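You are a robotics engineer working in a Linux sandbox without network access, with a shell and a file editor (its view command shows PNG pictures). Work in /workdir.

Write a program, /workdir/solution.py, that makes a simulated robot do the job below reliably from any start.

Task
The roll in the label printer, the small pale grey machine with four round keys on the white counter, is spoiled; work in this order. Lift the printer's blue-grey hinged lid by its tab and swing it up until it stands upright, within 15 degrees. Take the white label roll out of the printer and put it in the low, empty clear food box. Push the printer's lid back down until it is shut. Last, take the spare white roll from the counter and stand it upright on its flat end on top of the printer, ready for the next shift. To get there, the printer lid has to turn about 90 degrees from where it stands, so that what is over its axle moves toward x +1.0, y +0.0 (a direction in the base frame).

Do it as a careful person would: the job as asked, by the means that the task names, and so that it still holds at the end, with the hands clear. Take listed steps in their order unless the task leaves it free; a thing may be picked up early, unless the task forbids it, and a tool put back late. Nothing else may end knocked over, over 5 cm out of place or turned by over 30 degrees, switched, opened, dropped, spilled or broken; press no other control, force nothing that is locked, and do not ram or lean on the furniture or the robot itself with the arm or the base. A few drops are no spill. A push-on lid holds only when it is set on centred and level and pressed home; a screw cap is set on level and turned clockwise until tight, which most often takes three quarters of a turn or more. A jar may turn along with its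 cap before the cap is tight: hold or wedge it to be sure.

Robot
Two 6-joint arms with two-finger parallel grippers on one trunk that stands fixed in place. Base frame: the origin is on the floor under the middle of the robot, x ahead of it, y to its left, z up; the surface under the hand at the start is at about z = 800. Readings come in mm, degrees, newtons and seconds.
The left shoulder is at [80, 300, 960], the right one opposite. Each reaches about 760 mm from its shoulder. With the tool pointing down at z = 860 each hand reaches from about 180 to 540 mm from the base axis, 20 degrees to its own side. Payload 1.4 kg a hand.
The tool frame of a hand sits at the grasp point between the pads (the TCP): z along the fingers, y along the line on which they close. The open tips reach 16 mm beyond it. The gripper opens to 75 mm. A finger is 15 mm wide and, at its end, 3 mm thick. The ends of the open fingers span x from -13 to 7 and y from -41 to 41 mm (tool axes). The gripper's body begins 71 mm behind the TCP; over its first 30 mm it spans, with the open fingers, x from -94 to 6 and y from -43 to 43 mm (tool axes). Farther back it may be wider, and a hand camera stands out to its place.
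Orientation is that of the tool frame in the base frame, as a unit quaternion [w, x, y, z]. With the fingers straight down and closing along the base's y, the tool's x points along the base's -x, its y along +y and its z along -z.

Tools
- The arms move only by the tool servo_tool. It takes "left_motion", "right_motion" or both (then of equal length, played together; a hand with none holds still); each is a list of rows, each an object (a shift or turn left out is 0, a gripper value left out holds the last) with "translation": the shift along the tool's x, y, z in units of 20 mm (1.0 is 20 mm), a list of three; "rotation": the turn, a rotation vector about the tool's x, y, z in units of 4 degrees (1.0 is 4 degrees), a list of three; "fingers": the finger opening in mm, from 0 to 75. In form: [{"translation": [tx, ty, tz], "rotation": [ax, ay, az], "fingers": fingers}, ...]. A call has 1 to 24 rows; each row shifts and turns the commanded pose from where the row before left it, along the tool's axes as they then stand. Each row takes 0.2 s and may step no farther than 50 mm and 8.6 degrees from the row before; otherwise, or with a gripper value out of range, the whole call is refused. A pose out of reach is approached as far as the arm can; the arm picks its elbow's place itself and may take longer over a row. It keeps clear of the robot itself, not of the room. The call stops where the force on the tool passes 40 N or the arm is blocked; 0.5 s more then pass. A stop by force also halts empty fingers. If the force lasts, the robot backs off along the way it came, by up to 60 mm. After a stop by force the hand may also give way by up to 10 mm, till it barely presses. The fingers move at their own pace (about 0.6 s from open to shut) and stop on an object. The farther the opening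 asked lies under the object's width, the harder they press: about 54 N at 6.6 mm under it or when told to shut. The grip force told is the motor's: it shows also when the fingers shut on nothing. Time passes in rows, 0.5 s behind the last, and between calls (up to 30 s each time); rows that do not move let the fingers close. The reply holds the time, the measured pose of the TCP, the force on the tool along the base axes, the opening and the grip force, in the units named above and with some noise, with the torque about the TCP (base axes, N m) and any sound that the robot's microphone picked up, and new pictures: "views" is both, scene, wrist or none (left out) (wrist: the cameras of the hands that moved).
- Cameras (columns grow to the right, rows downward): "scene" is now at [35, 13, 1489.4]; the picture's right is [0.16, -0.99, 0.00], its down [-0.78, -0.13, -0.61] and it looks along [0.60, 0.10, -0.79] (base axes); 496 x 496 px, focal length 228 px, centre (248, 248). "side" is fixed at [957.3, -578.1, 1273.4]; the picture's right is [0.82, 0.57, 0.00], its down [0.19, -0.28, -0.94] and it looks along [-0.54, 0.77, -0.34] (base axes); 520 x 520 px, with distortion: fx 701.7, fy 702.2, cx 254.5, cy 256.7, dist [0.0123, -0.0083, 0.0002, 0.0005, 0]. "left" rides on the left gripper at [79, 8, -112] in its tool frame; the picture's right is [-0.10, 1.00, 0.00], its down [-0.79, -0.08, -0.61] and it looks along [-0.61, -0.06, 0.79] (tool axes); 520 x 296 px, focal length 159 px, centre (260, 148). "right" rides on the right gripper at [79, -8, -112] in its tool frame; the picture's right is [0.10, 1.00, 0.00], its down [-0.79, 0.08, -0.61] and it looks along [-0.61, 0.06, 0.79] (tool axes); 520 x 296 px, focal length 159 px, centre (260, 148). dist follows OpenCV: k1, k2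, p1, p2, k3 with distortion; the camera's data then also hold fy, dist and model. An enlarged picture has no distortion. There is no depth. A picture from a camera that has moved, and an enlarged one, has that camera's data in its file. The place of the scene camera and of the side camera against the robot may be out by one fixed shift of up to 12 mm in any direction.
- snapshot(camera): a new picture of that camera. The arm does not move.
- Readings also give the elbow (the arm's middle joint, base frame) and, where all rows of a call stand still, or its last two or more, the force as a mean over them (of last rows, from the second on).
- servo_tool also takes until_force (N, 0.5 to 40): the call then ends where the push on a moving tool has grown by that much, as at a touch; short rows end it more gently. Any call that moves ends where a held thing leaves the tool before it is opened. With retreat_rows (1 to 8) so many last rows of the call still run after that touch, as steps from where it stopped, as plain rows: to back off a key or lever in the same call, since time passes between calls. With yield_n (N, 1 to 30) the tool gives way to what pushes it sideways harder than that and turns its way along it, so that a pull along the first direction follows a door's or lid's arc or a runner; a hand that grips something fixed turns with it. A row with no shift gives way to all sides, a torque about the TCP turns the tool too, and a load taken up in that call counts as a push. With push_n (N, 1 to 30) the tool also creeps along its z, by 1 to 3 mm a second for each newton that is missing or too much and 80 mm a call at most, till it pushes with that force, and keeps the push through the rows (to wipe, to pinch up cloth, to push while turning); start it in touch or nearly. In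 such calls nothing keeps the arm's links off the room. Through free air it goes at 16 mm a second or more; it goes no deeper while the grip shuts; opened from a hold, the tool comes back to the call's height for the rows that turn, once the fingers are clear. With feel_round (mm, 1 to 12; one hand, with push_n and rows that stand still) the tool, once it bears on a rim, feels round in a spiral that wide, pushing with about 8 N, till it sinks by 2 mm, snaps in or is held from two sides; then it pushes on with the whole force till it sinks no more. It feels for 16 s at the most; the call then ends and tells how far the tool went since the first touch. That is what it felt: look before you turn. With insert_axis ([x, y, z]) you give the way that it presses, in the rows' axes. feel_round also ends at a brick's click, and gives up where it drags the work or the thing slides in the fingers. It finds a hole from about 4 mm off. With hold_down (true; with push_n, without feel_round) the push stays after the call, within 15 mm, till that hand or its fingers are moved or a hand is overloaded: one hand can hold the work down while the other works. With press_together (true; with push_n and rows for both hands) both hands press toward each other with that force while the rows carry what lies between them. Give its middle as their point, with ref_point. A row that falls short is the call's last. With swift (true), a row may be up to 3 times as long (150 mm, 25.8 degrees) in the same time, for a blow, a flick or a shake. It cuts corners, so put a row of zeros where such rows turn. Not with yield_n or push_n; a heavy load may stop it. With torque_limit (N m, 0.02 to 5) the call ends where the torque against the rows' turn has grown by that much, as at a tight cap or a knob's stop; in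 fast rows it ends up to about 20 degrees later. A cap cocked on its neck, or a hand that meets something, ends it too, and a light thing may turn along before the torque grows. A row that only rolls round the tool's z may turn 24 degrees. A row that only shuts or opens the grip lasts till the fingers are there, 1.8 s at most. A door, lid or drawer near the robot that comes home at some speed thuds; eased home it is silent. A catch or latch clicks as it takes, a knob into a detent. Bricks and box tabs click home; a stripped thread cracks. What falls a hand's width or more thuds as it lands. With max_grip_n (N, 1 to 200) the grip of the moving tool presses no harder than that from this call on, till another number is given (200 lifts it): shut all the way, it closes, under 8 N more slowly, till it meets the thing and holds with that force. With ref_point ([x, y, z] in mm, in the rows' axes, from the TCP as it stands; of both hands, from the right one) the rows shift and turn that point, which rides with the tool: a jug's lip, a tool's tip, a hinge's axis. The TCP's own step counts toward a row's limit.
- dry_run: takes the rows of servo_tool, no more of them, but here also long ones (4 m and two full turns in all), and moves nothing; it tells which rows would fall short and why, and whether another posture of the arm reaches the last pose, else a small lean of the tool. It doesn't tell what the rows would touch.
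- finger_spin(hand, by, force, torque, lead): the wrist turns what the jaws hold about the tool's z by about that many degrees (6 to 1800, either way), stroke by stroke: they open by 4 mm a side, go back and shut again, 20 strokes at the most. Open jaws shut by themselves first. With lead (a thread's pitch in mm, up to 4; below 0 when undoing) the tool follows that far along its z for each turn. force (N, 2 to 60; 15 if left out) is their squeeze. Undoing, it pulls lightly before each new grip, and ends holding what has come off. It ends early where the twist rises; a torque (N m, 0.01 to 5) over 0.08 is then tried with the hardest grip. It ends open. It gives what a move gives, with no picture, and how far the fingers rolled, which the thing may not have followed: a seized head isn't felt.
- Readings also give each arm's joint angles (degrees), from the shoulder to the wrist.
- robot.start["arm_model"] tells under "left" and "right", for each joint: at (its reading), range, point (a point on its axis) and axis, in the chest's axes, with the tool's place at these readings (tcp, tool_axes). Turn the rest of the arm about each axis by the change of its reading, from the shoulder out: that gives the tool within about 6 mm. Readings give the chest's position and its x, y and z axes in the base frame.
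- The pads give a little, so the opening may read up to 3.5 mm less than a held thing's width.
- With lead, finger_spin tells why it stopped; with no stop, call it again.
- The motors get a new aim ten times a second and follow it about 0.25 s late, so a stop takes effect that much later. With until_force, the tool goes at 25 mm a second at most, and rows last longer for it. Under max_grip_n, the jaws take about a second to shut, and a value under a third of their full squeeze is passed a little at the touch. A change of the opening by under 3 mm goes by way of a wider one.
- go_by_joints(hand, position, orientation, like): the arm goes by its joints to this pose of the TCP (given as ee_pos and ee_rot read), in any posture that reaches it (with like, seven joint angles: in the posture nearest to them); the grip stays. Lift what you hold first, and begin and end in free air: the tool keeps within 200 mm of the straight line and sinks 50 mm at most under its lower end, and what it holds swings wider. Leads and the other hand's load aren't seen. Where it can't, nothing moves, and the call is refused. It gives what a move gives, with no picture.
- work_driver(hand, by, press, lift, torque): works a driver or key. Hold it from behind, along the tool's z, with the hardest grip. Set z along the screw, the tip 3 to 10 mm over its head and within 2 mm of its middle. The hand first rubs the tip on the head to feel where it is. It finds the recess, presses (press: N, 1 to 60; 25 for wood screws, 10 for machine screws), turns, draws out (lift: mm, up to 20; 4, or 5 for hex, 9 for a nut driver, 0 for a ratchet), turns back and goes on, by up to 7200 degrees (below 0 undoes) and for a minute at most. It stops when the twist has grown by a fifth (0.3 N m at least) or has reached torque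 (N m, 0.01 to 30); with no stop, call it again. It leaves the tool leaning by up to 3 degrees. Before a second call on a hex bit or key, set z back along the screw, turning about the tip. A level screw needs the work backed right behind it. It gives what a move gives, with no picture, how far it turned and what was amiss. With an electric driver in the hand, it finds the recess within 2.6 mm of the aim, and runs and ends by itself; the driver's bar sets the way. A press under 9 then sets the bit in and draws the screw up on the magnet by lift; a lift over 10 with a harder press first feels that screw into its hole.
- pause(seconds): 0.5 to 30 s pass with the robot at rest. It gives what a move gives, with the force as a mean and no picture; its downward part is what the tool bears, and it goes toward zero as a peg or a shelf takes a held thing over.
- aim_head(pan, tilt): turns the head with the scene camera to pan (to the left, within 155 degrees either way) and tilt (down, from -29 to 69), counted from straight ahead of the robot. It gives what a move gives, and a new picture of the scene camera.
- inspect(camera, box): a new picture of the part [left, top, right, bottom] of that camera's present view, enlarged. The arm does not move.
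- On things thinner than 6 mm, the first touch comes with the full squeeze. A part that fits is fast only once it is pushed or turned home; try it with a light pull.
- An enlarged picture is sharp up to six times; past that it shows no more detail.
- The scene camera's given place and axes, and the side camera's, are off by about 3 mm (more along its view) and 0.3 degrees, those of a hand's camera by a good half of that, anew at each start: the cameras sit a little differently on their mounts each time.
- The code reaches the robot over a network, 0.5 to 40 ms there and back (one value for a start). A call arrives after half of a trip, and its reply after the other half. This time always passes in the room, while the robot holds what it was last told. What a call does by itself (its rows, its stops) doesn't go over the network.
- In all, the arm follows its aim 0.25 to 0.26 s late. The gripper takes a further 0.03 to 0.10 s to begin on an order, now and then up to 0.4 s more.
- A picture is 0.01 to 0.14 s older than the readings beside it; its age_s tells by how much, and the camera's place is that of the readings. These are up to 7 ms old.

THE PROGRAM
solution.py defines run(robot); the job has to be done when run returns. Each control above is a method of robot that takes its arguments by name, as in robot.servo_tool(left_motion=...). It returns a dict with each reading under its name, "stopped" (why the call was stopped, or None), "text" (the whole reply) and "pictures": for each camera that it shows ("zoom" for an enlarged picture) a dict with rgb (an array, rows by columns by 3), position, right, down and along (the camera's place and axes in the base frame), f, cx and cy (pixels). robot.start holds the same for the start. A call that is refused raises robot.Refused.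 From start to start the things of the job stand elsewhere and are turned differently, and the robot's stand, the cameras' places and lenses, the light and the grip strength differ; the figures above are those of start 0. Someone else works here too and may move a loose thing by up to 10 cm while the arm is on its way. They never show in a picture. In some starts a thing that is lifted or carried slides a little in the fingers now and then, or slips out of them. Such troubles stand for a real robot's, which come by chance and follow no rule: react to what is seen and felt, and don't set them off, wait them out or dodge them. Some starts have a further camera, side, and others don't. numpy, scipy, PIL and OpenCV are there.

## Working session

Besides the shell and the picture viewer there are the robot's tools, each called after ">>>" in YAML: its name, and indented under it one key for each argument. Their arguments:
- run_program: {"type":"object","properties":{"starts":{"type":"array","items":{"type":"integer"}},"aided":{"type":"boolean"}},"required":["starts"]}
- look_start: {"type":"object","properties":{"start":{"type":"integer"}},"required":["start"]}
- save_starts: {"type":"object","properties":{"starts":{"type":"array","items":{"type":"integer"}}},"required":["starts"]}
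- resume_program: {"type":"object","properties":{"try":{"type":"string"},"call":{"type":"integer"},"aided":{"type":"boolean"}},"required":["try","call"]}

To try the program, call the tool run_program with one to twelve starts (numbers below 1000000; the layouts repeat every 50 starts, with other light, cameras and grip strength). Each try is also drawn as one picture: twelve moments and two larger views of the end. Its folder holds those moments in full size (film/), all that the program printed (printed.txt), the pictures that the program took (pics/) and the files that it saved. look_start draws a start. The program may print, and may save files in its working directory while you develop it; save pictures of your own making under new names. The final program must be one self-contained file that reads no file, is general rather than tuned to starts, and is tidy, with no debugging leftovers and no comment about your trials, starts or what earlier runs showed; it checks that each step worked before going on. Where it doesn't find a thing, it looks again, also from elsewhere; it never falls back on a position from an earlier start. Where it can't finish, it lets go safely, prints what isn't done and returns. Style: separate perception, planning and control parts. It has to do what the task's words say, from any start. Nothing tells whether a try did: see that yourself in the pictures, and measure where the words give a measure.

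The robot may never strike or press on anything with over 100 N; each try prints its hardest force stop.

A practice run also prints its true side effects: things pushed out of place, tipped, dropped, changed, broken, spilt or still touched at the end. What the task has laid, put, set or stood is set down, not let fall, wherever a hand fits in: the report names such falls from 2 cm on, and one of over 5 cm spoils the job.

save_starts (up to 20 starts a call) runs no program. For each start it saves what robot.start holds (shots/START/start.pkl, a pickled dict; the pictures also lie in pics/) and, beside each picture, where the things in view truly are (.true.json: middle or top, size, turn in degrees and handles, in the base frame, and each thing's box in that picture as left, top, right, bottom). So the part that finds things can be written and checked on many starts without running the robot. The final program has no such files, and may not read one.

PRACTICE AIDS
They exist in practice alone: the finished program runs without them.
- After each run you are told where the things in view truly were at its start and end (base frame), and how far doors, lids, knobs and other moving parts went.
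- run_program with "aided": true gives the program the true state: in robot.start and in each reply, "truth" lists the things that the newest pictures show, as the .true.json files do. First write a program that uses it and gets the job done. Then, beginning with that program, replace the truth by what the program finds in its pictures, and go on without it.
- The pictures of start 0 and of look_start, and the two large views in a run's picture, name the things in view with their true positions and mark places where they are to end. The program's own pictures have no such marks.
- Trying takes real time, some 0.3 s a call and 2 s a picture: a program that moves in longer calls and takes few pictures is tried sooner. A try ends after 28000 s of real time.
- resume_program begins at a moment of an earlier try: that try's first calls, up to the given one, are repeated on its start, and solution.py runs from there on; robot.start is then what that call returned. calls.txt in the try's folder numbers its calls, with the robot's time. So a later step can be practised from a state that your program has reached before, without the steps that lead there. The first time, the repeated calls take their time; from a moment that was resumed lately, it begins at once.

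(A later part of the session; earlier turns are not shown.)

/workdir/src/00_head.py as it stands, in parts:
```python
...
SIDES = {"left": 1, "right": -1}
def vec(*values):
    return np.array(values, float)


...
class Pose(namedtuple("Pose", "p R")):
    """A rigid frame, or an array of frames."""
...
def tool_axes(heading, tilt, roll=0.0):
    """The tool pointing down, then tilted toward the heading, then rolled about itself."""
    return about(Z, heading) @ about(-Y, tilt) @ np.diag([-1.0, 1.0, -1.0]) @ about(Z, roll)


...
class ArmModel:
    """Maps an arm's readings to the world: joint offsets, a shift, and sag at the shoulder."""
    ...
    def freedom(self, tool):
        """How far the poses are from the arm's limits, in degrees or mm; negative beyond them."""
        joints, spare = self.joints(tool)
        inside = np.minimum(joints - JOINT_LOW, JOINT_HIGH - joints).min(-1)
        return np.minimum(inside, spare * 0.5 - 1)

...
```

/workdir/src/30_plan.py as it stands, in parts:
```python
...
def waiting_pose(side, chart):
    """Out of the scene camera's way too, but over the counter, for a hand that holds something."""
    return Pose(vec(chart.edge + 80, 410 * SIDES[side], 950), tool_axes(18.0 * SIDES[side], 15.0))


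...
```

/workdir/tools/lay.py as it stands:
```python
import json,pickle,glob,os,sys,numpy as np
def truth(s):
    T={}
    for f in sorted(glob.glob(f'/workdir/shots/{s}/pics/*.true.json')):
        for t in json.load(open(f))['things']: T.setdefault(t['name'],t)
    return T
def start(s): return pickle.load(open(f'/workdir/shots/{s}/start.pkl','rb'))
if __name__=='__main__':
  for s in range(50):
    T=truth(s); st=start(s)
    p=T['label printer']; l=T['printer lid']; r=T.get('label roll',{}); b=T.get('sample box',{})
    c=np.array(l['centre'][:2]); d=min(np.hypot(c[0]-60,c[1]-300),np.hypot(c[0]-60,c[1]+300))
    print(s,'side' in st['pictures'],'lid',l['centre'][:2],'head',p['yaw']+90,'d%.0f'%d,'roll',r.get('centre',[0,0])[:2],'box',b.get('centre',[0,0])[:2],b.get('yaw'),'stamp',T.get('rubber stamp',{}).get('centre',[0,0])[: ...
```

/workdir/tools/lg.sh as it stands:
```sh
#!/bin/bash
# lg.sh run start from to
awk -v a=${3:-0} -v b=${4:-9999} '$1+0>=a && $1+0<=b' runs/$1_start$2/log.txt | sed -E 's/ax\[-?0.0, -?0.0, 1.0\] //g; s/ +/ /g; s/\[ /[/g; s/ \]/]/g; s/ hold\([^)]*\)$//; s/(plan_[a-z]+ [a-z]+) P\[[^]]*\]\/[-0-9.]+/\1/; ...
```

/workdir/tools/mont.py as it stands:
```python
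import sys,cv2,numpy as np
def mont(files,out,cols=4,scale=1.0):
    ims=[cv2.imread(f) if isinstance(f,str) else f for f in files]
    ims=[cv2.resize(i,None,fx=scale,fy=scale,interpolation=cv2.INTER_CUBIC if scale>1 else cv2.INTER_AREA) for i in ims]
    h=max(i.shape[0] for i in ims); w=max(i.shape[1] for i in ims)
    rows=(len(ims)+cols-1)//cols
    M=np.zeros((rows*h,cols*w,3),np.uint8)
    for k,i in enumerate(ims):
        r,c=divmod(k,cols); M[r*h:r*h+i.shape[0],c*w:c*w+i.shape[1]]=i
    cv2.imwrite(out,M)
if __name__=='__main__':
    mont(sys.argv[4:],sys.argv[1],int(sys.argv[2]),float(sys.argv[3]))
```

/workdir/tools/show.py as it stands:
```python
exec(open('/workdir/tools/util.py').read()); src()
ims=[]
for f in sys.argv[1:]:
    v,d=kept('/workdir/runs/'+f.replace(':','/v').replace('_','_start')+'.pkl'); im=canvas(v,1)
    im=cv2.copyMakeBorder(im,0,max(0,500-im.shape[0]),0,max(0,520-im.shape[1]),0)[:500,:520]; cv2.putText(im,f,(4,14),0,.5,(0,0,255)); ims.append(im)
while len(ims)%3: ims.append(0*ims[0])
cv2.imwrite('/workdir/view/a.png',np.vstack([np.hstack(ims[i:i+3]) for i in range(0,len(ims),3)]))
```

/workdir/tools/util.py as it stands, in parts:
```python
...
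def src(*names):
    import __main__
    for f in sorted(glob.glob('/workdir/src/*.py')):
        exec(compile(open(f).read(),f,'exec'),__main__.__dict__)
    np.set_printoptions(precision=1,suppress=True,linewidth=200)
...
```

```bash
cd /workdir; sed -n 301,601p src/50_job.py
```

```text
                len(arm.model.sightings) == len(CALIBRATION_TURNS) for arm in self.arms.values())

        for arm in self.arms.values():
            arm.move([arm.aim.shifted(110 * Z)])
        self.stand_back()
        self.find_printer()
        self.find_box()
        self.find_roll("spare", [TILES[2]])
        self.draw_chart()
        self.achieve(calibrate, is_calibrated)

    # ---- The printer's place ----

    def bay_strain(self):
        around = self.around() + printer_solids(self.printer) + lid_solids(self.printer, UPRIGHT)
        return min(plan_pick(end_grip, arm.model, self.printer * CRADLE, around)[0].strain for arm in self.arms.values())

    def draw_printer_near(self):
        """Slide the printer a little where neither arm reaches into its bay."""
        def draw():
            self.drag_printer(slid(self.printer, *self.plans(plan_slide, self.neighbours())[1].values[:3]))

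        def is_near():
            self.find_printer()
            return self.bay_strain() < HARD

        if self.bay_strain() > EASY:
            self.home = self.printer
            self.achieve(draw, is_near)

    def put_printer_back(self):
        def is_home():
            self.find_printer()
            return self.displacement() < IN_PLACE

        try:
            if self.home and self.displacement() > NEAR_HOME:
                self.achieve(lambda: self.drag_printer(self.home), is_home, tries=3)
        except Trouble:
            print(f"The printer stays {self.displacement():.0f} mm from where it stood.")
        if self.lid > SHUT:
            self.shut_lid()

    def displacement(self):
        return np.linalg.norm(self.printer.at(PRINTER_MIDDLE) - self.home.at(PRINTER_MIDDLE))

    def drag_printer(self, goal):
        arm, plan = self.plans(plan_drag, goal, self.around())
        printer = self.sight_printer(arm, plan.legs[1][0].R)
        approach, drag = feasible(plan_drag(arm.model, printer, goal, self.around())).legs
        self.pinch_tab(arm, approach + drag[:1], DRAG_GRIP)
        arm.haul(drag[1:])
        arm.relax()
        self.printer = goal.shifted((arm.aim.p - drag[-1].p) * vec(1, 1, 0))
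        self.release_tab(arm)

    # ---- The lid ----

    def pinch_tab(self, arm, way, force):
        self.travel(arm, way[0])
        self.confirm_printer()
        arm.enter(way)
        arm.grip(force, 2 * TAB_HALF_WIDTH)
        arm.way_out = []

    def release_tab(self, arm):
        arm.way_out = [arm.aim.shifted(50 * unit(Z - 0.6 * arm.aim.R[:, 2]))]
        arm.set_fingers(OPEN)
        arm.leave()

    def open_lid(self):
        def stands():
            self.find_printer()
            return self.lid >= STAYS_UP

        self.achieve(lambda: self.lift_lid() if self.lid < 45 else self.swing_lid(UPRIGHT + 2), stands)

    def lift_lid(self):
        """Swing the lid up by its tab. Where that arm's reach ends early, the other takes over."""
        arm, plan = self.plans(plan_lift, self.around())
        helper, helper_sees = self.other(arm), None
        if plan.values[3] < UPRIGHT - 3:
            relay = self.plan_relay(helper, self.printer, plan)
            if relay.strain < HARD:
                helper_sees = self.sight_printer(helper, relay.legs[1][0].R)
                self.park(helper)
        plan = feasible(plan_lift(arm.model, self.sight_printer(arm, plan.legs[1][0].R), self.around()))
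        relay = helper_sees and self.plan_relay(helper, helper_sees, plan)
        approach, swing = plan.legs
        self.pinch_tab(arm, approach + swing[:1], TAB_GRIP)
        arm.trim = np.zeros(3)
        arm.move(swing[1:], NEAR_STEP)
        arm.settle()
        self.lid = plan.values[3] - 2
        if relay and relay.strain < 1:
            self.enter_cage(helper, relay)
            self.release_tab(arm)
            self.park(arm)
            self.swing_cage(helper, relay, UPRIGHT)
        else:
            self.release_tab(arm)

    def plan_relay(self, helper, printer, lift):
        lifter = arm_solids(self.other(helper).model, lift.legs[1][-1])
        return plan_cage(helper.model, printer, lift.values[3] - 2, UPRIGHT, self.around(), lifter)

    def enter_cage(self, arm, plan):
        arm.set_fingers(plan.values[0])
        self.travel(arm, plan.legs[0][0])
        self.confirm_printer()
        arm.settle()
        arm.enter(plan.legs[0])

    def swing_cage(self, arm, plan, goal):
        arm.move(plan.legs[1][1:], NEAR_STEP)
        arm.settle(tries=1)
        arm.way_out, self.lid = plan.legs[2][-2::-1], goal
        arm.leave()

    def swing_lid(self, goal):
        arm, plan = self.plans(plan_cage, self.lid, goal, self.around())
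        printer = self.sight_printer(arm, plan.legs[1][0].R)
        plan = feasible(plan_cage(arm.model, printer, self.lid, goal, self.around()))
        self.enter_cage(arm, plan)
        self.swing_cage(arm, plan, goal)

    def shut_lid(self):
        def shut():
            if self.lid > 15:
                self.swing_lid(5.0)
            self.press_lid()

        def is_shut():
            self.find_printer()
            return self.lid <= SHUT

        self.achieve(shut, is_shut)

    def press_lid(self):
        arm = self.nearest_first(self.printer.at(HINGE))[0]
        way = feasible(plan_press(arm.model, self.printer, self.around())).legs[0]
        self.park(self.other(arm))
        arm.set_fingers(1.0)
        self.travel(arm, way[0])
        self.confirm_printer()
        arm.enter(way + [way[-1].shifted(-(PRESS_GAP + 10) * Z)], touch=True)
        arm.leave()

    # ---- The rolls ----

    def planners_for(self, roll, spot):
        """The ways in which a roll may be taken, as functions that plan them."""
        if in_bay(self.printer, roll.p) and same_place(roll, self.printer * CRADLE, 2):
            return [partial(plan_pick, end_grip)]
        if not is_upright(roll):
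            return [partial(plan_pick, end_grip)] * (not spot.upright) + [partial(plan_pick, side_grip)]
        cords = [] if over_printer(self.printer, roll.p) else self.cords_around(roll)
        return [partial(plan_disentangle, cords) if len(cords) else partial(plan_pick, side_grip)]

    def choose_pick(self, name, planners, spot):
        """The easiest way to take a roll to a spot."""
        roll, picks = self.rolls[name], []
        for arm in self.nearest_first(roll.p, spot.frame.p):
            for planner in planners:
                picks.append(Pick(arm, planner, *planner(arm.model, roll, self.things(name), spot)))
                if picks[-1].plan.strain < EASY and picks[-1].plan.cost < 2:
                    return picks[-1]
        return min(picks, key=lambda pick: pick.plan.cost)

    def free_spot(self, sides, roll):
        things = self.loose_things() + printer_solids(self.printer)
        return spot_on_counter(self.chart, things, sides, roll.p, is_upright(roll))

    def carry_roll(self, name, spot, put):
        """Take a roll to a spot, or else to a place on the counter from where the next try can."""
        roll = self.rolls[name]
        planners = self.planners_for(roll, spot)
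        pick = self.choose_pick(name, planners, spot)
        if pick.plan.strain >= HARD:
            self.draw_chart()
            spot, put = self.free_spot(SIDES, roll), self.put_aside
            pick = self.choose_pick(name, planners + [partial(plan_pick, end_grip)] * (not is_upright(roll)), spot)
        feasible(pick.plan)
        way, hold = self.approach_bay(name, pick, spot) if in_bay(self.printer, roll.p) else self.approach_roll(name, pick)
        arm = pick.arm
        arm.enter(way)
        arm.grip(ROLL_GRIP, hold.width)
        arm.hold, self.last_place = squared(hold), foot_of(self.rolls.pop(name))
        arm.leave()
        put(arm)

    def approach_bay(self, name, pick, spot):
        """Bring the hand over the roll in the printer. Returns the way down and the hold."""
        printer = self.sight_printer(pick.arm, pick.plan.legs[0][-1].R)
        roll = printer * self.printer.inverse() * self.rolls[name]
        plan, hold = pick.planner(pick.arm.model, roll, self.things(name, printer), spot)
        self.travel(pick.arm, feasible(plan).legs[0][0])
        self.confirm_printer()
        return plan.legs[0], hold

    def approach_roll(self, name, pick):
        """Bring the hand over a loose roll and see that it is still there. Returns the way down and the hold."""
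        roll, way = self.rolls[name], pick.plan.legs[0]
        self.travel(pick.arm, way[0])
        seen = self.sight_roll(pick.arm, roll)
        if seen is None:
            self.park(pick.arm)
            self.find_roll(name, [(foot_of(roll), 110)])
            if not same_place(self.rolls[name], roll, 2):
                raise Trouble(f"the {name} roll is not where it was")
            self.travel(pick.arm, way[0])
        return [pose.shifted(((seen or roll).p - roll.p) * vec(1, 1, 0)) for pose in way], pick.hold

    def way_down(self, arm, spot):
        if not arm.holds(arm.hold.width):
            raise Trouble("the roll has slipped out")
        return feasible(plan_place(arm.model, spot, arm.hold, self.things())).legs[1]

    def set_down(self, arm, spot):
        way = self.way_down(arm, spot)
        self.travel(arm, way[0])
        self.last_place = foot_of(way[-1] * arm.hold.roll)
        arm.enter(way[:-1] + [way[-1].shifted(-3 * Z)], touch=True)
        arm.set_fingers(arm.hold.width + 14)
        arm.hold = None
        arm.leave()

    def put_aside(self, arm):
        """Set the held roll on the counter, if possible where both arms reach it."""
        shared, own = (self.free_spot(sides, arm.aim * arm.hold.roll) for sides in (SIDES, [arm.side]))
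        self.set_down(arm, shared if plan_place(arm.model, shared, arm.hold, self.things()).strain < 1 else own)

    def put_in_box(self, arm, upright):
        """Look at the box from above it. Where the hand isn't sure of it, the head looks too."""
        for _ in range(4):
            expected = self.box
            self.travel(arm, self.way_down(arm, spot_in_box(expected, upright))[0])
            seen = self.sight_box(arm)
            is_near = seen.score > KNOWN and seen.pose.gap(expected)[0] < 18
            if seen.score > LIKELY and is_near or seen.score > SURE:
                self.box, is_there = on_counter(seen.pose), is_near
            else:
                self.park(arm)
                self.find_box()
                is_there = same_place(self.box, expected, 0)
            if is_there:
                self.box = on_counter(seen.pose) if is_near else self.box
                return self.set_down(arm, spot_in_box(self.box, upright))
        raise Trouble("the box does not stay in its place")

    def put_on_lid(self, arm):
        self.travel(arm, self.way_down(arm, spot_on_lid(self.printer))[0])
        self.look_past_roll(arm)
        self.confirm_printer()
        self.set_down(arm, spot_on_lid(self.printer))

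    def find_again(self, name):
        self.find_printer()
        self.find_box()
        self.find_roll(name, [(self.last_place, 70)])
        self.last_place = foot_of(self.rolls[name])
        return self.rolls[name]

    def discard_old_roll(self):
        def carry():
            upright = is_upright(self.rolls["old"])
            self.carry_roll("old", spot_in_box(self.box, upright), lambda arm: self.put_in_box(arm, upright))

        def is_in_box():
            roll = self.find_again("old")
            return over_box(self.box, roll.p)

        self.find_box()
        self.rolls["old"] = self.printer * CRADLE
        self.last_place = foot_of(self.rolls["old"])
        self.achieve(carry, is_in_box, tries=6)

    def stand_spare_roll(self):
        def stands_on_lid():
            roll = self.find_again("spare")
            return is_upright(roll) and over_printer(self.printer, roll.p, start=BAY_START + 10)

        self.last_place = foot_of(self.rolls["spare"])
        self.find_again("spare")
        self.achieve(lambda: self.carry_roll("spare", spot_on_lid(self.printer), self.put_on_lid), stands_on_lid, tries=6)


def run(robot):
    job = Job(robot)
    steps = [("finding the things", job.prepare), ("bringing the bay within reach", job.draw_printer_near),
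             ("opening the lid", job.open_lid), ("putting the old roll in the box", job.discard_old_roll),
             ("shutting the lid", job.shut_lid), ("leaving the printer in its place", job.put_printer_back),
             ("standing the spare roll on the printer", job.stand_spare_roll)]
    for k, (_, step) in enumerate(steps):
        try:
            step()
        except (Trouble, robot.Refused) as trouble:
            print(f"Stopped: {trouble}. Not done: {'; '.join(name for name, _ in steps[k:])}.")
            job.let_go()
            return
    print("Done.")
```

```bash
cd /workdir; cat tools/mock.py; cat tools/par.sh; cat tools/t_dis.py; cat tools/util.py; cat dev/trace.py; ls dev tools
```

```text
# kinematic mock: python3 tools/mock.py PART layouts... [drop]
exec(open('/workdir/tools/util.py').read()); src()
import time,io,contextlib
os.chdir('/tmp')
W=type('W',(),{})()
class FakeView:
    def __init__(s,eye=vec(35,0,1489)): s.camera=Pose(eye,np.eye(3))
    def hide(s,p): pass
class Robot:
    class Refused(Exception): pass
    def __init__(s,lay):
        s.start=start(lay); s.cmd={}; s.w={'left':75.,'right':75.}; s.t=0
        for side in SIDES:
            w,x,y,z=s.start[side+'_ee_rot']; s.cmd[side]=Pose(vec(*s.start[side+'_ee_pos']),Rotation.from_quat([x,y,z,w]).as_matrix())
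    def reply(s,stopped=None):
        r=dict(stopped=stopped,text='',time_s=s.t)
        for side in SIDES:
            q=Rotation.from_matrix(s.cmd[side].R).as_quat(); r[side+'_ee_pos']=list(s.cmd[side].p); r[side+'_ee_rot']=[q[3],*q[:3]]; r[side+'_grip_width']=s.w[side]; r[side+'_wrist_force']=[0,0,0]
        return r
    def servo_tool(s,**k):
        for side in SIDES:
            rows=k.get(side+'_motion')
            if not rows: continue
            assert 1<=len(rows)<=24
            s.t+=0.2*len(rows)+.55; a=W.job.arms[side]
            for r in rows:
                t,ro=vec(*r['translation'])*20,vec(*r['rotation'])*4
                assert np.linalg.norm(t)<50 and np.linalg.norm(ro)<8.6
                s.cmd[side]=s.cmd[side]*Pose(t,turn(ro)); tool=a.model.to_world(s.cmd[side])
                if 'fingers' in r:
                    f=r['fingers']
                    if f==0 and s.w[side]>60:
                        near=[n for n,p in W.rolls.items() if np.linalg.norm(p.p-tool.p)<36]
                        if near: W.held=(side,near[0],tool.inverse()*W.rolls[near[0]]); s.w[side]=58. if abs(W.held[2].R[1,2])>.7 else 54.; W.grips+=1; W.since=0
                        elif np.linalg.norm(lid_frame(W.printer,W.lid).at(TAB_PINCH)-tool.p)<15: s.w[side]=50.; W.tab=(side,tool.inverse()*W.printer,k.get('max_grip_n'))
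                        else: s.w[side]=0.
                    elif f>0:
                        s.w[side]=f
                        if W.held and W.held[0]==side: W.held=None
                        if W.tab and W.tab[0]==side: W.tab=None
                if W.held and W.held[0]==side:
                    W.rolls[W.held[1]]=tool*W.held[2]; W.since+=1
                    if W.drop and W.held[1]==W.drop[0] and W.since>14:
                        W.rolls[W.drop[0]]=W.drop[1]; W.drop=W.held=None; s.w[side]=0.; return s.reply('the held thing left the tool')
                if W.tab and W.tab[0]==side:
                    if W.tab[2]>20:
                        P=levelled(tool*W.tab[1]); P=standing(*P.p[:2],885,bearing(P.R[:,0])); W.printer=P
                        if in_bay(P,W.rolls['old'].p) or True:
                            if W.rolls['old'].p[2]>835 and W.rolls['old'].p[2]<845: W.rolls['old']=P*CRADLE
                    else:
                        x,_,z=W.printer.local(tool.at(TAB_IN_TOOL))-HINGE; W.lid=np.degrees(np.arctan2(z,-x)-np.arctan2(TAB_PINCH[2],-TAB_PINCH[0]))
        return s.reply()
Head.aim=lambda s,pan:None
Head.look=lambda s,p:FakeView()
Arm.look=lambda s,p:FakeView(s.pose().at(HAND_CAMERA))
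def search_panel(v,r): return W.printer
def fit_panel(v,g,s): return Fit(W.printer,1.,np.eye(6)*.1)
def lid_angle(v,p): return float(W.lid),2.
def find_box(v,c,r,ok): return [Match(W.box,.8)] if (abs(W.box.p-c)[:2]<r).all() and ok(stack([W.box]))[0] else []
def fit_box(v,g): return Match(W.box,.8)
def find_rolls(v,c,r,ok): return [Match(p,.8) for n,p in W.rolls.items() if (abs(p.p-c)[:2]<r).all() and abs(foot_of(p)[2]-c[2])<9 and ok(stack([p]))[0]]
def find_roll_in_bay(v,P): return [Match(P*CRADLE,1.)] if in_bay(P,W.rolls['old'].p) else []
def fit_roll(v,g,s): return Match(g,.8 if min(r.gap(g)[0] for r in W.rolls.values())<8 else .1)
def fit_held_roll(v,t,g): return Match(g,.8)
ArmModel.learn=lambda s,*a:s.sightings.append(0)
_C=Chart
class Chart(_C):
    def __init__(s,view,known):
        s.x,s.y=np.meshgrid(s.ORIGIN[0]+s.CELL*np.arange(170),s.ORIGIN[1]+s.CELL*np.arange(320)); eye=vec(35,0,1489)
        def paint(L):
            im=np.zeros(s.x.shape,np.uint8)
            for c in L:
                g=eye+(c-eye)*((800-eye[2])/(c[:,2:]-eye[2])); cv2.fillConvexPoly(im,cv2.convexHull(((g[:,:2]-s.ORIGIN)/4).astype(np.int32)),1)
            return im>0
        st=vec(*W.T['rubber stamp']['centre'][:2],800)
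        cl=paint([st+block_corners((-16,-31,0),(16,31,25)),st+block_corners((-13,-13,0),(13,13,78)),st+block_corners((-72,-195,0),(135,-85,16)),st+block_corners((-245,-650,0),(78,-325,4))]); cov=paint(known); counter=s.x>st[0]-270; s.edge=st[0]-270
        s.clear=4*cv2.distanceTransform(np.uint8(~cl|cov),cv2.DIST_L2,5); s.room=4*cv2.distanceTransform(np.uint8(~cl&counter&~cov),cv2.DIST_L2,5)
Workplace.cords_around=lambda s,r:[]
_sc=Job.swing_cage
def sc(s,arm,plan,goal): _sc(s,arm,plan,goal); W.lid=goal if goal>20 else 0.
Job.swing_cage=sc
_i=Job.__init__
def ini(s,r): _i(s,r); W.job=s
Job.__init__=ini
NOTES=[]
def noted(f,n):
    def g(*a,**k):
        r=f(*a,**k); p=r if isinstance(r,Plan) else r[0]
        if n!='transit' and n!='look' or p.strain>.75: NOTES.append(f'{n}:{p.side[0]}{p.strain:.1f}'.replace('0.','.'))
        return r
    return g
for n in list(globals()):
    if n.startswith('plan_'): globals()[n]=noted(globals()[n],n[5:])
part=int(sys.argv[1]); mode=sys.argv[3] if len(sys.argv)>3 else ''
lays=eval(sys.argv[2])
for lay in list(lays)[part::2]:
    T=W.T=truth(lay); W.printer=true_P(lay); W.lid=0.; b=T['sample box']; W.box=standing(*b['centre'][:2],800,b['yaw']); W.held=W.tab=W.drop=None; W.grips=0
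    W.rolls={'old':W.printer*CRADLE,'spare':resting_rolls(*T['label roll']['centre'][:2],800)}; rng=np.random.default_rng(lay)
    if mode:
        for _ in range(999):
            c=(W.rolls['spare'].p if mode=='spare' else (W.printer.at(CRADLE.p)+W.box.p)/2)+rng.normal(size=3)*60
            if c[0]>T['rubber stamp']['centre'][0]-245 and all(s.distance(vec(*c[:2],830)[:,None])[0]>35 for s in printer_solids(W.printer)+box_solids(W.box)) and not over_box(W.box,c) and not over_printer(W.printer,c): break
        W.drop=(mode,resting_rolls(*c[:2],800,rng.uniform(0,180) if rng.random()<.8 else None))
    NOTES.clear(); t=time.time(); r=Robot(lay); out=io.StringIO()
    with contextlib.redirect_stdout(out): run(r)
    txt=out.getvalue().strip().replace('\n',' | ')[:400]
    if 'Stopped' in txt: print(lay,'rolls',{n:(p.p,W.printer.local(p.p)) for n,p in W.rolls.items()},'box',W.box.p)
    print(lay,txt,'grips',W.grips,'cpu %.0f robot %.0f'%(time.time()-t,r.t),'moved %.0f'%(W.job.displacement() if W.job.home else 0),' '.join(x for x in NOTES if txt!='Done.' or not x[-2:] in ('.0','.1','.2','.3') or '1.' in x),flush=True)
#!/bin/bash
export OMP_NUM_THREADS=1 OPENBLAS_NUM_THREADS=1
f=$1; shift
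(python3 $f 0 "$@" > /tmp/o0 2>&1 & python3 $f 1 "$@" > /tmp/o1 2>&1; wait); cat /tmp/o0 /tmp/o1 | sort -n -s -k1,1 | sed 's/  */ /g'
exec(open('/workdir/tools/util.py').read()); src()
import time
rows=[]
for s in (49,44):
    S,roll,P=pickle.load(open(f'/tmp/cloud{s}.pkl','rb')); roll=Pose(*roll); P=Pose(*P)
    for side in SIDES:
        m=ArmModel(side); t=time.time()
        plan,hold=plan_disentangle(S,m,roll,ROOM+printer_solids(P)+lid_solids(P,0.0),spot_on_lid(P))
        way=stack(plan.legs[0]); tool=way.pick([-1])
        print(s,side,len(S),round(plan.strain,2),round(plan.cost,2),plan.values,round(time.time()-t,1))
        print('  pinch',hand_gap(tool,S,-75,75),'in',hand_gap(way,S,75,75),'out',hand_gap(way,S,54,54),'roll',roll_solid(way*hold.roll).distance(S.T).min(-1))
    ims=[]
    for a,b in ((1,0),(0,2),(1,2)):
        im=np.full((400,500,3),255,np.uint8)
        px=lambda p:(int(250+2*(p[a]-roll.p[a])*(-1 if a==1 else 1)),int(200+(b==2)*100-2*(p[b]-roll.p[b])))
        for p in roll.carry(ROLL_POINTS): cv2.circle(im,px(p),2,(0,160,0),-1)
        for p in S: cv2.circle(im,px(p),4,(int(255-(p[2]-800)*2.8),0,int((p[2]-800)*2.8)),-1)
        for sg in (1,-1):
            for p in plan.legs[0][-1].carry((FINGER_POINTS+37.5*Y)*vec(1,sg,1)): cv2.circle(im,px(p),1,(0,0,0),-1)
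        for p in way.p: cv2.circle(im,px(p),3,(0,200,255),-1)
        ims.append(im)
    rows.append(np.hstack(ims))
cv2.imwrite('/workdir/view/a.png',np.vstack(rows))
import sys,json,glob,os,pickle
sys.path.insert(0,'/workdir/tools')
import numpy as np, cv2
from mont import mont
from lay import truth,start
def load(f):
    f=f.replace('.png','').replace('.json','')
    c={k:(np.array(v) if isinstance(v,list) else v) for k,v in json.load(open(f+'.json')).items()}
    c['rgb']=cv2.imread(f+'.png')[...,::-1].copy(); return c
def grid(im,a,b,k,step=10):
    for x in range(int(np.ceil(a[0]/step))*step,int(a[-1]),step):
        u=int((x-a[0])*k); cv2.line(im,(u,0),(u,14),(0,0,255),1); 
        if x%(2*step)==0: cv2.putText(im,str(x),(u-10,26),0,.4,(0,0,255))
    for y in range(int(np.ceil(b[0]/step))*step,int(b[-1]),step):
        v=int((y-b[0])*k); cv2.line(im,(0,v),(14,v),(0,0,255),1)
        if y%(2*step)==0: cv2.putText(im,str(y),(16,v+4),0,.4,(0,0,255))
def src(*names):
    import __main__
    for f in sorted(glob.glob('/workdir/src/*.py')):
        exec(compile(open(f).read(),f,'exec'),__main__.__dict__)
    np.set_printoptions(precision=1,suppress=True,linewidth=200)
def canvas(v,k=2,gamma=.7): return cv2.resize((255*(v.rgb[...,::-1]/255)**gamma).astype(np.uint8),None,fx=k,fy=k,interpolation=cv2.INTER_CUBIC)
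def poly(im,v,pts,col=(0,0,255),k=2,closed=True):
    cv2.polylines(im,[np.round(((v.project(np.array(pts,float))+.5)*k-.5)*16).astype(np.int32)],closed,col,1,cv2.LINE_AA,4)
def wire(im,v,F,lo,hi,col=(0,0,255),k=2):
    c=lambda z:[F.at(np.array(p,float)) for p in ((lo[0],lo[1],z),(hi[0],lo[1],z),(hi[0],hi[1],z),(lo[0],hi[1],z))]
    poly(im,v,c(lo[2]),col,k); poly(im,v,c(hi[2]),col,k)
    for a,b in zip(c(lo[2]),c(hi[2])): poly(im,v,[a,b],col,k)
def ring(im,v,c,ax,r,col=(0,255,0),k=2):
    ax=np.array(ax,float); a=np.cross(ax,[.3,.5,.8]); a/=np.linalg.norm(a); b=np.cross(ax,a); t=np.linspace(0,6.283,48)[:,None]
    poly(im,v,c+r*(np.cos(t)*a+np.sin(t)*b),col,k)
def true_P(s):
    import __main__ as m
    l=truth(s)['printer lid']; h=truth(s)['label printer']['yaw']+90
    return m.standing(*l['pivot'][:2],885,h)*m.Pose(np.array([-166.,0,0]),np.eye(3))

def kept(f):
    import __main__ as m
    d=pickle.load(open(f,'rb'))
    v=m.View(dict(rgb=d['rgb'],position=d['p'],right=d['R'][:,0],down=d['R'][:,1],along=d['R'][:,2],f=d['f'],cx=d['c'][0]+.5,cy=d['c'][1]+.5)); v.hidden=d['hidden']
    for k in d:
        if isinstance(d[k],tuple) and len(d[k])==2 and np.shape(d[k][1])==(3,3): d[k]=m.Pose(*d[k])
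    return v,d


# ---------------- development trace ----------------
import pickle, time, functools, traceback
np.set_printoptions(precision=1, suppress=True, linewidth=200)
LOG = open('log.txt', 'w'); DEPTH = [0]; STATE = dict(n=0, t=0.0, truth={}, pic=0, last=None, job=None)
def log(*a): print(f"{STATE['n']:3d} " + ' ' * DEPTH[0], *a, file=LOG, flush=True)
def brief(x):
    if isinstance(x, Arm): return x.side
    if isinstance(x, ArmModel): return x.side
    if isinstance(x, Pose): return f"P{x.p}/{bearing(x.R[:,0]):.1f}" if x.p.ndim == 1 else 'poses'
    if isinstance(x, Plan): return f"plan({x.side} strain {x.strain:.2f} cost {x.cost:.2f} {x.values})"
    if isinstance(x, Fit): return f"fit({brief(x.pose)} {x.support:.2f})"
    if isinstance(x, Match): return f"m({x.pose.p} ax{np.round(x.pose.R[:,2],2).tolist()} h{bearing(x.pose.R[:,0]):.0f} {x.score:.2f})"
    if isinstance(x, Pick): return ''
    if isinstance(x, Hold): return f"hold({x.roll.p})"
    if isinstance(x, (list, tuple)) and len(x) and isinstance(x[0], (Match, Plan, float)): return ' '.join(brief(v) for v in (sorted(x, key=lambda m: -m.score) if isinstance(x[0], Match) else x)[:3])
    if isinstance(x, np.ndarray) and x.ndim == 2: return f'{len(x)}pts'
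    if isinstance(x, Pick): return ''
    if isinstance(x, float): return f"{x:.2f}"
    if isinstance(x, (str, bool, int, np.bool_)): return str(x)
    return ''
class Spy:
    def __init__(s, robot): s.robot = robot; s.Refused = robot.Refused; s.start = robot.start; s.note(robot.start); STATE['spy'] = s
    def note(s, r):
        STATE['t'] = r.get('time_s', STATE['t']); STATE['last'] = r
        seen = {}
        for t in r.get('truth') or []: seen.setdefault(t['name'], []).append(t)
        for name in ('printer lid', 'label printer', 'sample box', 'label roll', 'rubber stamp'):
            if name in seen:
                d = [(t['centre'], t.get('now', t.get('yaw')), t.get('tilt', '')) for t in seen[name]]
                old = STATE['truth'].get(name, [])
                def same(a, b): return np.abs(np.subtract(a[0], b[0])).max() < 1.5 and abs(a[1] - b[1]) < 1.5 or name == 'label roll' and np.abs(np.subtract(a[0], b[0])).max() < 1.5
                new = [x for x in d if not any(same(x, o) for o in old)]
                if new and (name != 'label roll' or not STATE.get('inner')): log('      TRUE', name, str(new).replace('.0', '')); STATE['truth'][name] = (d + old)[:2] if name == 'label roll' else d
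    def __getattr__(s, name):
        f = getattr(s.robot, name)
        def call(**k):
            r = f(**k); STATE['n'] += 1; s.note(r)
            extra = [l for l in r['text'].split('\n') if 'heard' in l.lower() or 'out of reach' in l]
            if r.get('stopped') or extra: log('      !!', r.get('stopped'), extra)
            return r
        return call
def traced(f, name, after=False, quiet=None):
    @functools.wraps(f)
    def g(*a, **k):
        t = time.process_time(); args = ' '.join(filter(None, (brief(x) for x in a)))
        if not after: log(name, args); DEPTH[0] += 1
        try: r = f(*a, **k)
        except Trouble as e:
            if not getattr(e, 'told', 0): log('TROUBLE in', name, e); e.told = 1
            raise
        finally:
            if not after: DEPTH[0] -= 1
        if after and not (quiet and quiet(r)): log(name, args, '->', brief(r), f'[{time.process_time()-t:.1f}s]' if time.process_time()-t > 3 else '')
        elif not after and brief(r): log('->', brief(r))
        return r
    return g
for _n in list(globals()):
    if _n.startswith('plan_') or _n in ('fit_panel', 'find_box', 'find_rolls', 'lid_angle', 'fit_roll', 'fit_held_roll', 'fit_box', 'find_roll_in_bay'):
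        globals()[_n] = traced(globals()[_n], _n, True, (lambda r: r.cost < 0.6) if _n in ('plan_transit', 'plan_look') else None)
for _c in (Workplace, Job):
    for _n, _f in list(vars(_c).items()):
        if callable(_f) and not _n.startswith('_') and _n not in ('other', 'around', 'things', 'obstacles', 'plans', 'travel', 'view_from', 'park', 'achieve', 'search', 'plan_relay', 'calibrate', 'sight_printer', 'nearest_first', 'neighbours', 'look_for', 'may_be', 'in_the_open', 'loose_things', 'free', 'fit_printer', 'free_spot', 'find_again', 'sight_roll', 'sight_box', 'way_down', 'planners_for', 'see_box', 'displacement', 'look_past_roll'):
            setattr(_c, _n, traced(_f, _n))
def _state(f, name):
    def g(a, *x, **k):
        STATE['inner'] = 1
        try: return f(a, *x, **k)
        finally: STATE['inner'] = 0; STATE['spy'].note(STATE['last']); log('  .', name, a.side[0], 'at', a.pose().p, 'miss', a.pose().p - a.aim.p, 'trim', a.trim, 'F', np.round(a.value('wrist_force')), 'w', a.width())
    return g
for _n in ('enter', 'grip', 'haul'): setattr(Arm, _n, _state(getattr(Arm, _n), _n))
def _keep(f):
    def g(s, *a, **k):
        v = f(s, *a, **k)
        d = dict(rgb=v.rgb.astype(np.uint8), p=v.camera.p, R=v.camera.R, f=v.focal, c=v.centre, hidden=v.hidden, truth=STATE['last'].get('truth'))
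        j = STATE['job']
        if j.printer: d['P'] = tuple(j.printer)
        if j.box: d['box'] = tuple(j.box)
        if isinstance(s, Arm):
            d['tool'] = tuple(s.pose())
            if s.hold: d['held'] = tuple(s.hold.roll)
        pickle.dump(d, open(f"v{STATE['n']:03d}.pkl", 'wb'))
        return v
    return g
Arm.look = _keep(Arm.look); Head.look = _keep(Head.look)
FR = []
def _send(f):
    def g(a, commands, *x, **k):
        before = a.command; r = f(a, commands, *x, **k)
        FR.append((STATE['n'], a.side, inverse(a.side, stack([before] + list(commands)))[0], inverse(a.side, a.reading())[0], r, bool(a.hold), a.opening, a.value('wrist_force')))
        return r
    return g
Arm._send = _send(Arm._send)
_init = Workplace.__init__
def _i(s, robot): _init(s, robot); STATE['job'] = s
Workplace.__init__ = _i
_run = run
def run(robot):
    t = time.time()
    try: _run(Spy(robot))
    except Exception: log(traceback.format_exc()); raise
    pickle.dump(FR, open('friction.pkl', 'wb'))
    log('END robot time', STATE['t'], 'real', round(time.time() - t), 'cpu', round(time.process_time()))
dev:
base.py
e1.py
e2.py
e3.py
e4.py
e5.py
e6.py
e7.py
e8.py
kin.py
trace.py
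vis.py
xlib.py

tools:
lay.py
lg.sh
mock.py
mont.py
par.sh
show.py
show2.py
summ.py
t_cord.py
t_dis.py
t_hbox.py
t_held.py
t_match.py
t_panel.py
util.py
```

```bash
cd /workdir; cat > /tmp/w.py <<'E'
exec(open('/workdir/tools/util.py').read()); src()
m=ArmModel('left')
for tilt in (15,25,35,45):
    print(tilt,[round(float(m.freedom(Pose(vec(e+80,410,950),tool_axes(18.,tilt))))) for e in (300,340,380,420,460,480)])
E
python3 /tmp/w.py; cat dev/e8.py; tools/lg.sh 018 49 170 260 | cut -c1-220
```

```text
15 [33, 30, 27, 19, 2, -6]
25 [45, 44, 42, 39, 22, 14]
35 [53, 59, 58, 55, 43, 35]
45 [42, 49, 58, 67, 65, 56]


def _run(robot):
    job = Job(robot)
    for arm in job.arms.values():
        arm.move([arm.aim.shifted(110 * Z)])
    job.stand_back(); job.find_printer(); job.find_box(); job.find_roll("spare", [TILES[2]]); job.draw_chart()
    arm = job.arms['right']; job.calibrate(arm)
    roll = job.rolls['spare']
    log('ROLL', roll.p)
    job.head.look(region(foot_of(roll), 100, 100))
    h = bearing(roll.p - arm_foot(arm.side))
    for turned, tilt, r in ((0, -5, 0), (60, 30, 0), (-60, 30, 0), (0, 35, 0), (90, 35, 40), (-90, 35, -40)):
        try:
            job.view_from(arm, roll.p, tool_axes(h + turned, tilt, r))
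            arm.look(region(foot_of(roll), 100, 100))
            log('view', turned, tilt, unit(arm.pose().at(HAND_CAMERA) - roll.p) * 100)
        except Trouble as t: log(t)
    job.park(arm)
170 stand_back 
174 find_printer 
175 fit_panel -> fit(P[454.9 92.5 885.]/-74.7 0.88) 
175 lid_angle P[454.9 92.5 885.]/-74.7 -> 0.00 1.83 
175 put_printer_back 
175 stand_spare_roll 
175 find_printer 
176 fit_panel -> fit(P[455. 92.5 885.]/-74.7 0.89) 
176 lid_angle P[455. 92.5 885.]/-74.7 -> 0.00 1.82 
176 find_box 
177 find_box 110 -> m([565.9 358.4 800.4] h105 0.68) m([557.1 355.2 800.6] h95 0.46) m([683. 282.8 800.9] h90 0.43) 
178 find_box 180 -> m([564.2 358.3 802.8] h105 0.65) m([687.4 246.1 800.7] h-1 0.49) m([684.1 281.8 799.9] h90 0.46) 
179 find_box 180 -> m([332.8 2.3 798.9] h90 0.40) m([332.4 -30. 800.5] h90 0.40) m([332.6 47.6 799.3] h90 0.38) 
180 find_box 180 -> m([333.3 -141.3 800.] h90 0.47) m([369.8 -387.7 799.8] h-3 0.35) m([368.9 -153.3 802.2] h-0 0.33) 
180 find_roll spare
181 find_rolls 70 -> m([414.6 -138.3 829.1] h0 0.67) m([413.8 -138.1 830.3] h-0 0.66) m([415.3 -136.5 827.6] ax[-0.86, 0.51, 0.0] h156 0.31) 
182 find_rolls 180 -> m([414.8 -138.1 829.4] h0 0.54) m([416.1 -139. 827.2] h0 0.52) m([329.5 45.1 826.6] ax[-0.06, 1.0, 0.0] h125 0.29) 
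183 find_rolls 180 -> m([653.8 244.1 826.9] ax[0.03, 1.0, 0.0] h173 0.27) m([443.4 204.1 826.6] ax[-0.25, 0.97, 0.0] h146 0.23) m([675.2 243.7 827.4] ax[0.03, 1.0, -0.0] 
184 find_rolls 180 -> m([414. -137.6 830.6] h-0 0.56) m([414.3 -135.3 825.4] ax[0.82, 0.58, 0.0] h-32 0.26) m([689.7 -501.8 827.3] ax[-0.04, 1.0, 0.0] h139 0.25) 
185 find_rolls 130 -> m([543.6 95.9 915.9] ax[-0.23, 0.97, 0.0] h100 0.28) m([383.2 135. 914.4] ax[0.98, 0.21, -0.0] h103 0.26) m([538.6 111.3 915.8] ax[-0.36, 0.93, -0.0
185 carry_roll spare
185 cords_around P[414.6 -138.3 829.1]/0.0
186 fit_roll P[414.6 -138.3 829.1]/0.0 -> m([414.5 -138.3 829.3] h0 0.68) 
190 fit_roll P[414.6 -138.3 829.1]/0.0 -> m([412. -136.9 826.1] h0 0.76) 
193 fit_roll P[414.6 -138.3 829.1]/0.0 -> m([412.1 -137.1 824.4] h0 0.46) 
196 fit_roll P[414.6 -138.3 829.1]/0.0 -> m([414.9 -138.2 825.6] h0 0.51) 
197 -> 606pts
197 choose_pick spare
197 plan_disentangle 606pts right P[414.6 -138.3 829.1]/0.0 -> plan(right strain 0.54 cost 4.73 [33. 16. 2.5 -67.2 90. 74.4 -2.3 4.1 89.9 -0.7 -14.9 0.1]) hold([3.6 0. 14
197 plan_disentangle 606pts left P[414.6 -138.3 829.1]/0.0 -> plan(left strain 0.61 cost 7.61 [49.6 8.1 2.6 -31.6 23.9 8. -0.6 -13.7 66.4 -0.3 -15.4 0.1]) hold([1.5 0. 7.
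197 approach_roll spare
201 fit_roll P[414.6 -138.3 829.1]/0.0 -> m([412.3 -137.3 825.5] h0 0.65) 
211 . enter r at [412.4 -143.6 842.5] miss [-0. -1.2 -1.] trim [-3.6 1.6 -3.4] F [1. -0. 2.] w 75.1
212 . grip r at [411.8 -143.6 841.1] miss [-0.6 -1.2 -2.4] trim [-3.6 1.6 -3.4] F [0. -1. 1.] w 53.8
213 TRUE printer lid [([496, -7, 889], -0, '')]
213 TRUE label printer [([478, 55, 842], -163, 0)]
213 TRUE label roll [([422, -132, 941], 23, 6)]
213 put_on_lid right
213 plan_place right hold([3.6 0. 14.8]) -> plan(right strain 0.00 cost 0.00 [0.1 0.1 70.9 -0.6 -0.3 0.]) 
214 TRUE label roll [([471, -29, 948], -37, 8)]
216 TRUE label roll [([576, 360, 831], 13, 90)]
216 fit_held_roll P[460.2 -34.6 963.1]/-146.6 P[3.6 0. 14.8]/180.0 -> m([2.8 1.3 17.6] ax[0.52, 0.01, 0.86] h180 0.77) 
216 confirm_printer 
217 fit_panel -> fit(P[456.9 90.5 884.8]/-72.6 0.90) 
217 set_down right
217 plan_place right hold([2.8 1.3 17.6]) -> plan(right strain 0.00 cost 0.00 [0.1 -1.6 -73.1 -0.7 -0.2 0.1]) 
218 TRUE label roll [([470, -30, 949], -38, 8)]
226 TRUE label roll [([492, -7, 920], -38, 1)]
226 . enter r at [478.3 -14.3 934.6] miss [1.5 1.6 3.1] trim [2.7 9.8 10.] F [6. 3. 4.] w 53.6
228 TRUE label roll [([489, -7, 919], -44, 0)]
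228 stand_back 
230 find_printer 
231 fit_panel -> fit(P[457. 90.5 884.8]/-72.6 0.91) 
231 lid_angle P[457. 90.5 884.8]/-72.6 -> -0.50 1.52 
231 find_box 
232 TRUE label roll [([576, 360, 831], 13, 90)]
232 find_box 110 -> m([565.1 358.2 801.8] h105 0.68) m([557.7 355.9 800.5] h94 0.45) m([683. 282.6 801.5] h90 0.43) 
233 find_box 180 -> m([563.8 358. 803.6] h105 0.64) m([686.6 246.8 801.4] h-1 0.48) m([684.6 282.5 800.3] h90 0.46) 
234 find_box 180 -> m([333.2 -78.1 799.3] h90 0.41) m([332.7 -19. 799.6] h90 0.40) m([332.8 10.6 798.9] h90 0.40) 
235 find_box 180 -> m([333.5 -141.5 800.2] h90 0.46) m([369.8 -387. 800.1] h-3 0.35) m([369.2 -147.7 800.1] h-1 0.33) 
235 find_roll spare
236 find_rolls 70 -> m([482.5 -10.7 917.8] h0 1.00) m([485.2 -10.8 914.6] h0 1.00) m([479.5 -11.3 920.6] h-0 1.00) 
236 END robot time 490.8 real 1162 cpu 206
```

```bash
cd /workdir; python3 - <<'E'
import re
p='src/30_plan.py'; s=open(p).read()
s=s.replace("950), tool_axes(18.0 * SIDES[side], 15.0))","950), tool_axes(18.0 * SIDES[side], 32.0))")
open(p,'w').write(s)
E
python3 tools/show.py 018_49:186 018_49:190 018_49:193 018_49:196 018_49:201 018_49:216; python3 tools/t_dis.py >/tmp/td.txt; cat /tmp/td.txt; cp view/a.png view/b.png; python3 tools/show.py 018_49:186 018_49:190 018_49:193 018_49:196 018_49:201 018_49:216
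```

```text
49 left 570 0.32 11.3 [ 58.9   8.4   2.8 -57.4  18.2   8.    3.2  -0.3 -10.5  -0.5 -22.6   0.7] 22.1
  pinch [-16.6] in [38.3 24.8 32.2 17.6  5.6 -1.3 -3.8 -6.1] out [38.3 24.8 32.2 17.6  5.6 -1.4 -4.8 -5.2] roll [14.  13.9 13.9  2.1  2.8  2.5  1.   1.1]
49 right 570 0.87 9.48 [ 19.6  16.    1.6  17.4  22.8   8.    1.3 -32.5  79.6  -0.2  11.4   0.3] 19.3
  pinch [-12.1] in [39.  26.6 15.9  7.8  0.2 -1.1 -3.5 -1.9] out [39.  25.6 13.8  1.1 -3.6 -2.9 -5.  -5. ] roll [11.3 10.5 10.5  1.2  0.8  0.5  0.3  1.1]
44 left 255 1.24 21.47 [ 63.7  16.    4.   -0.9  30.6  31.1  -0.9 -10.7 -47.2  -0.9 -20.    0.4] 9.6
  pinch [-22.1] in [ 41.4  22.5   1.8  -0.4  -1.2  -1.4  -3.2 -10.3] out [ 44.6  22.5   1.8  -0.   -0.4  -1.8  -3.4 -10.3] roll [29.9 11.1  7.   2.6  1.3  0.4  1.3  3.4]
44 right 255 0.0 0.29 [ 42.6   7.5   0.1 -57.7  -2.1  57.8   0.2   0.1 -11.1  -0.6  19.    0.1] 9.7
  pinch [10.2] in [83.2 57.5 46.3 35.5 28.1 21.8 16.  10.2] out [83.2 57.5 46.3 35.5 28.1 21.8 16.  10.2] roll [62.8 40.7 33.4 24.6 17.5 11.5  6.1  3.4]
```

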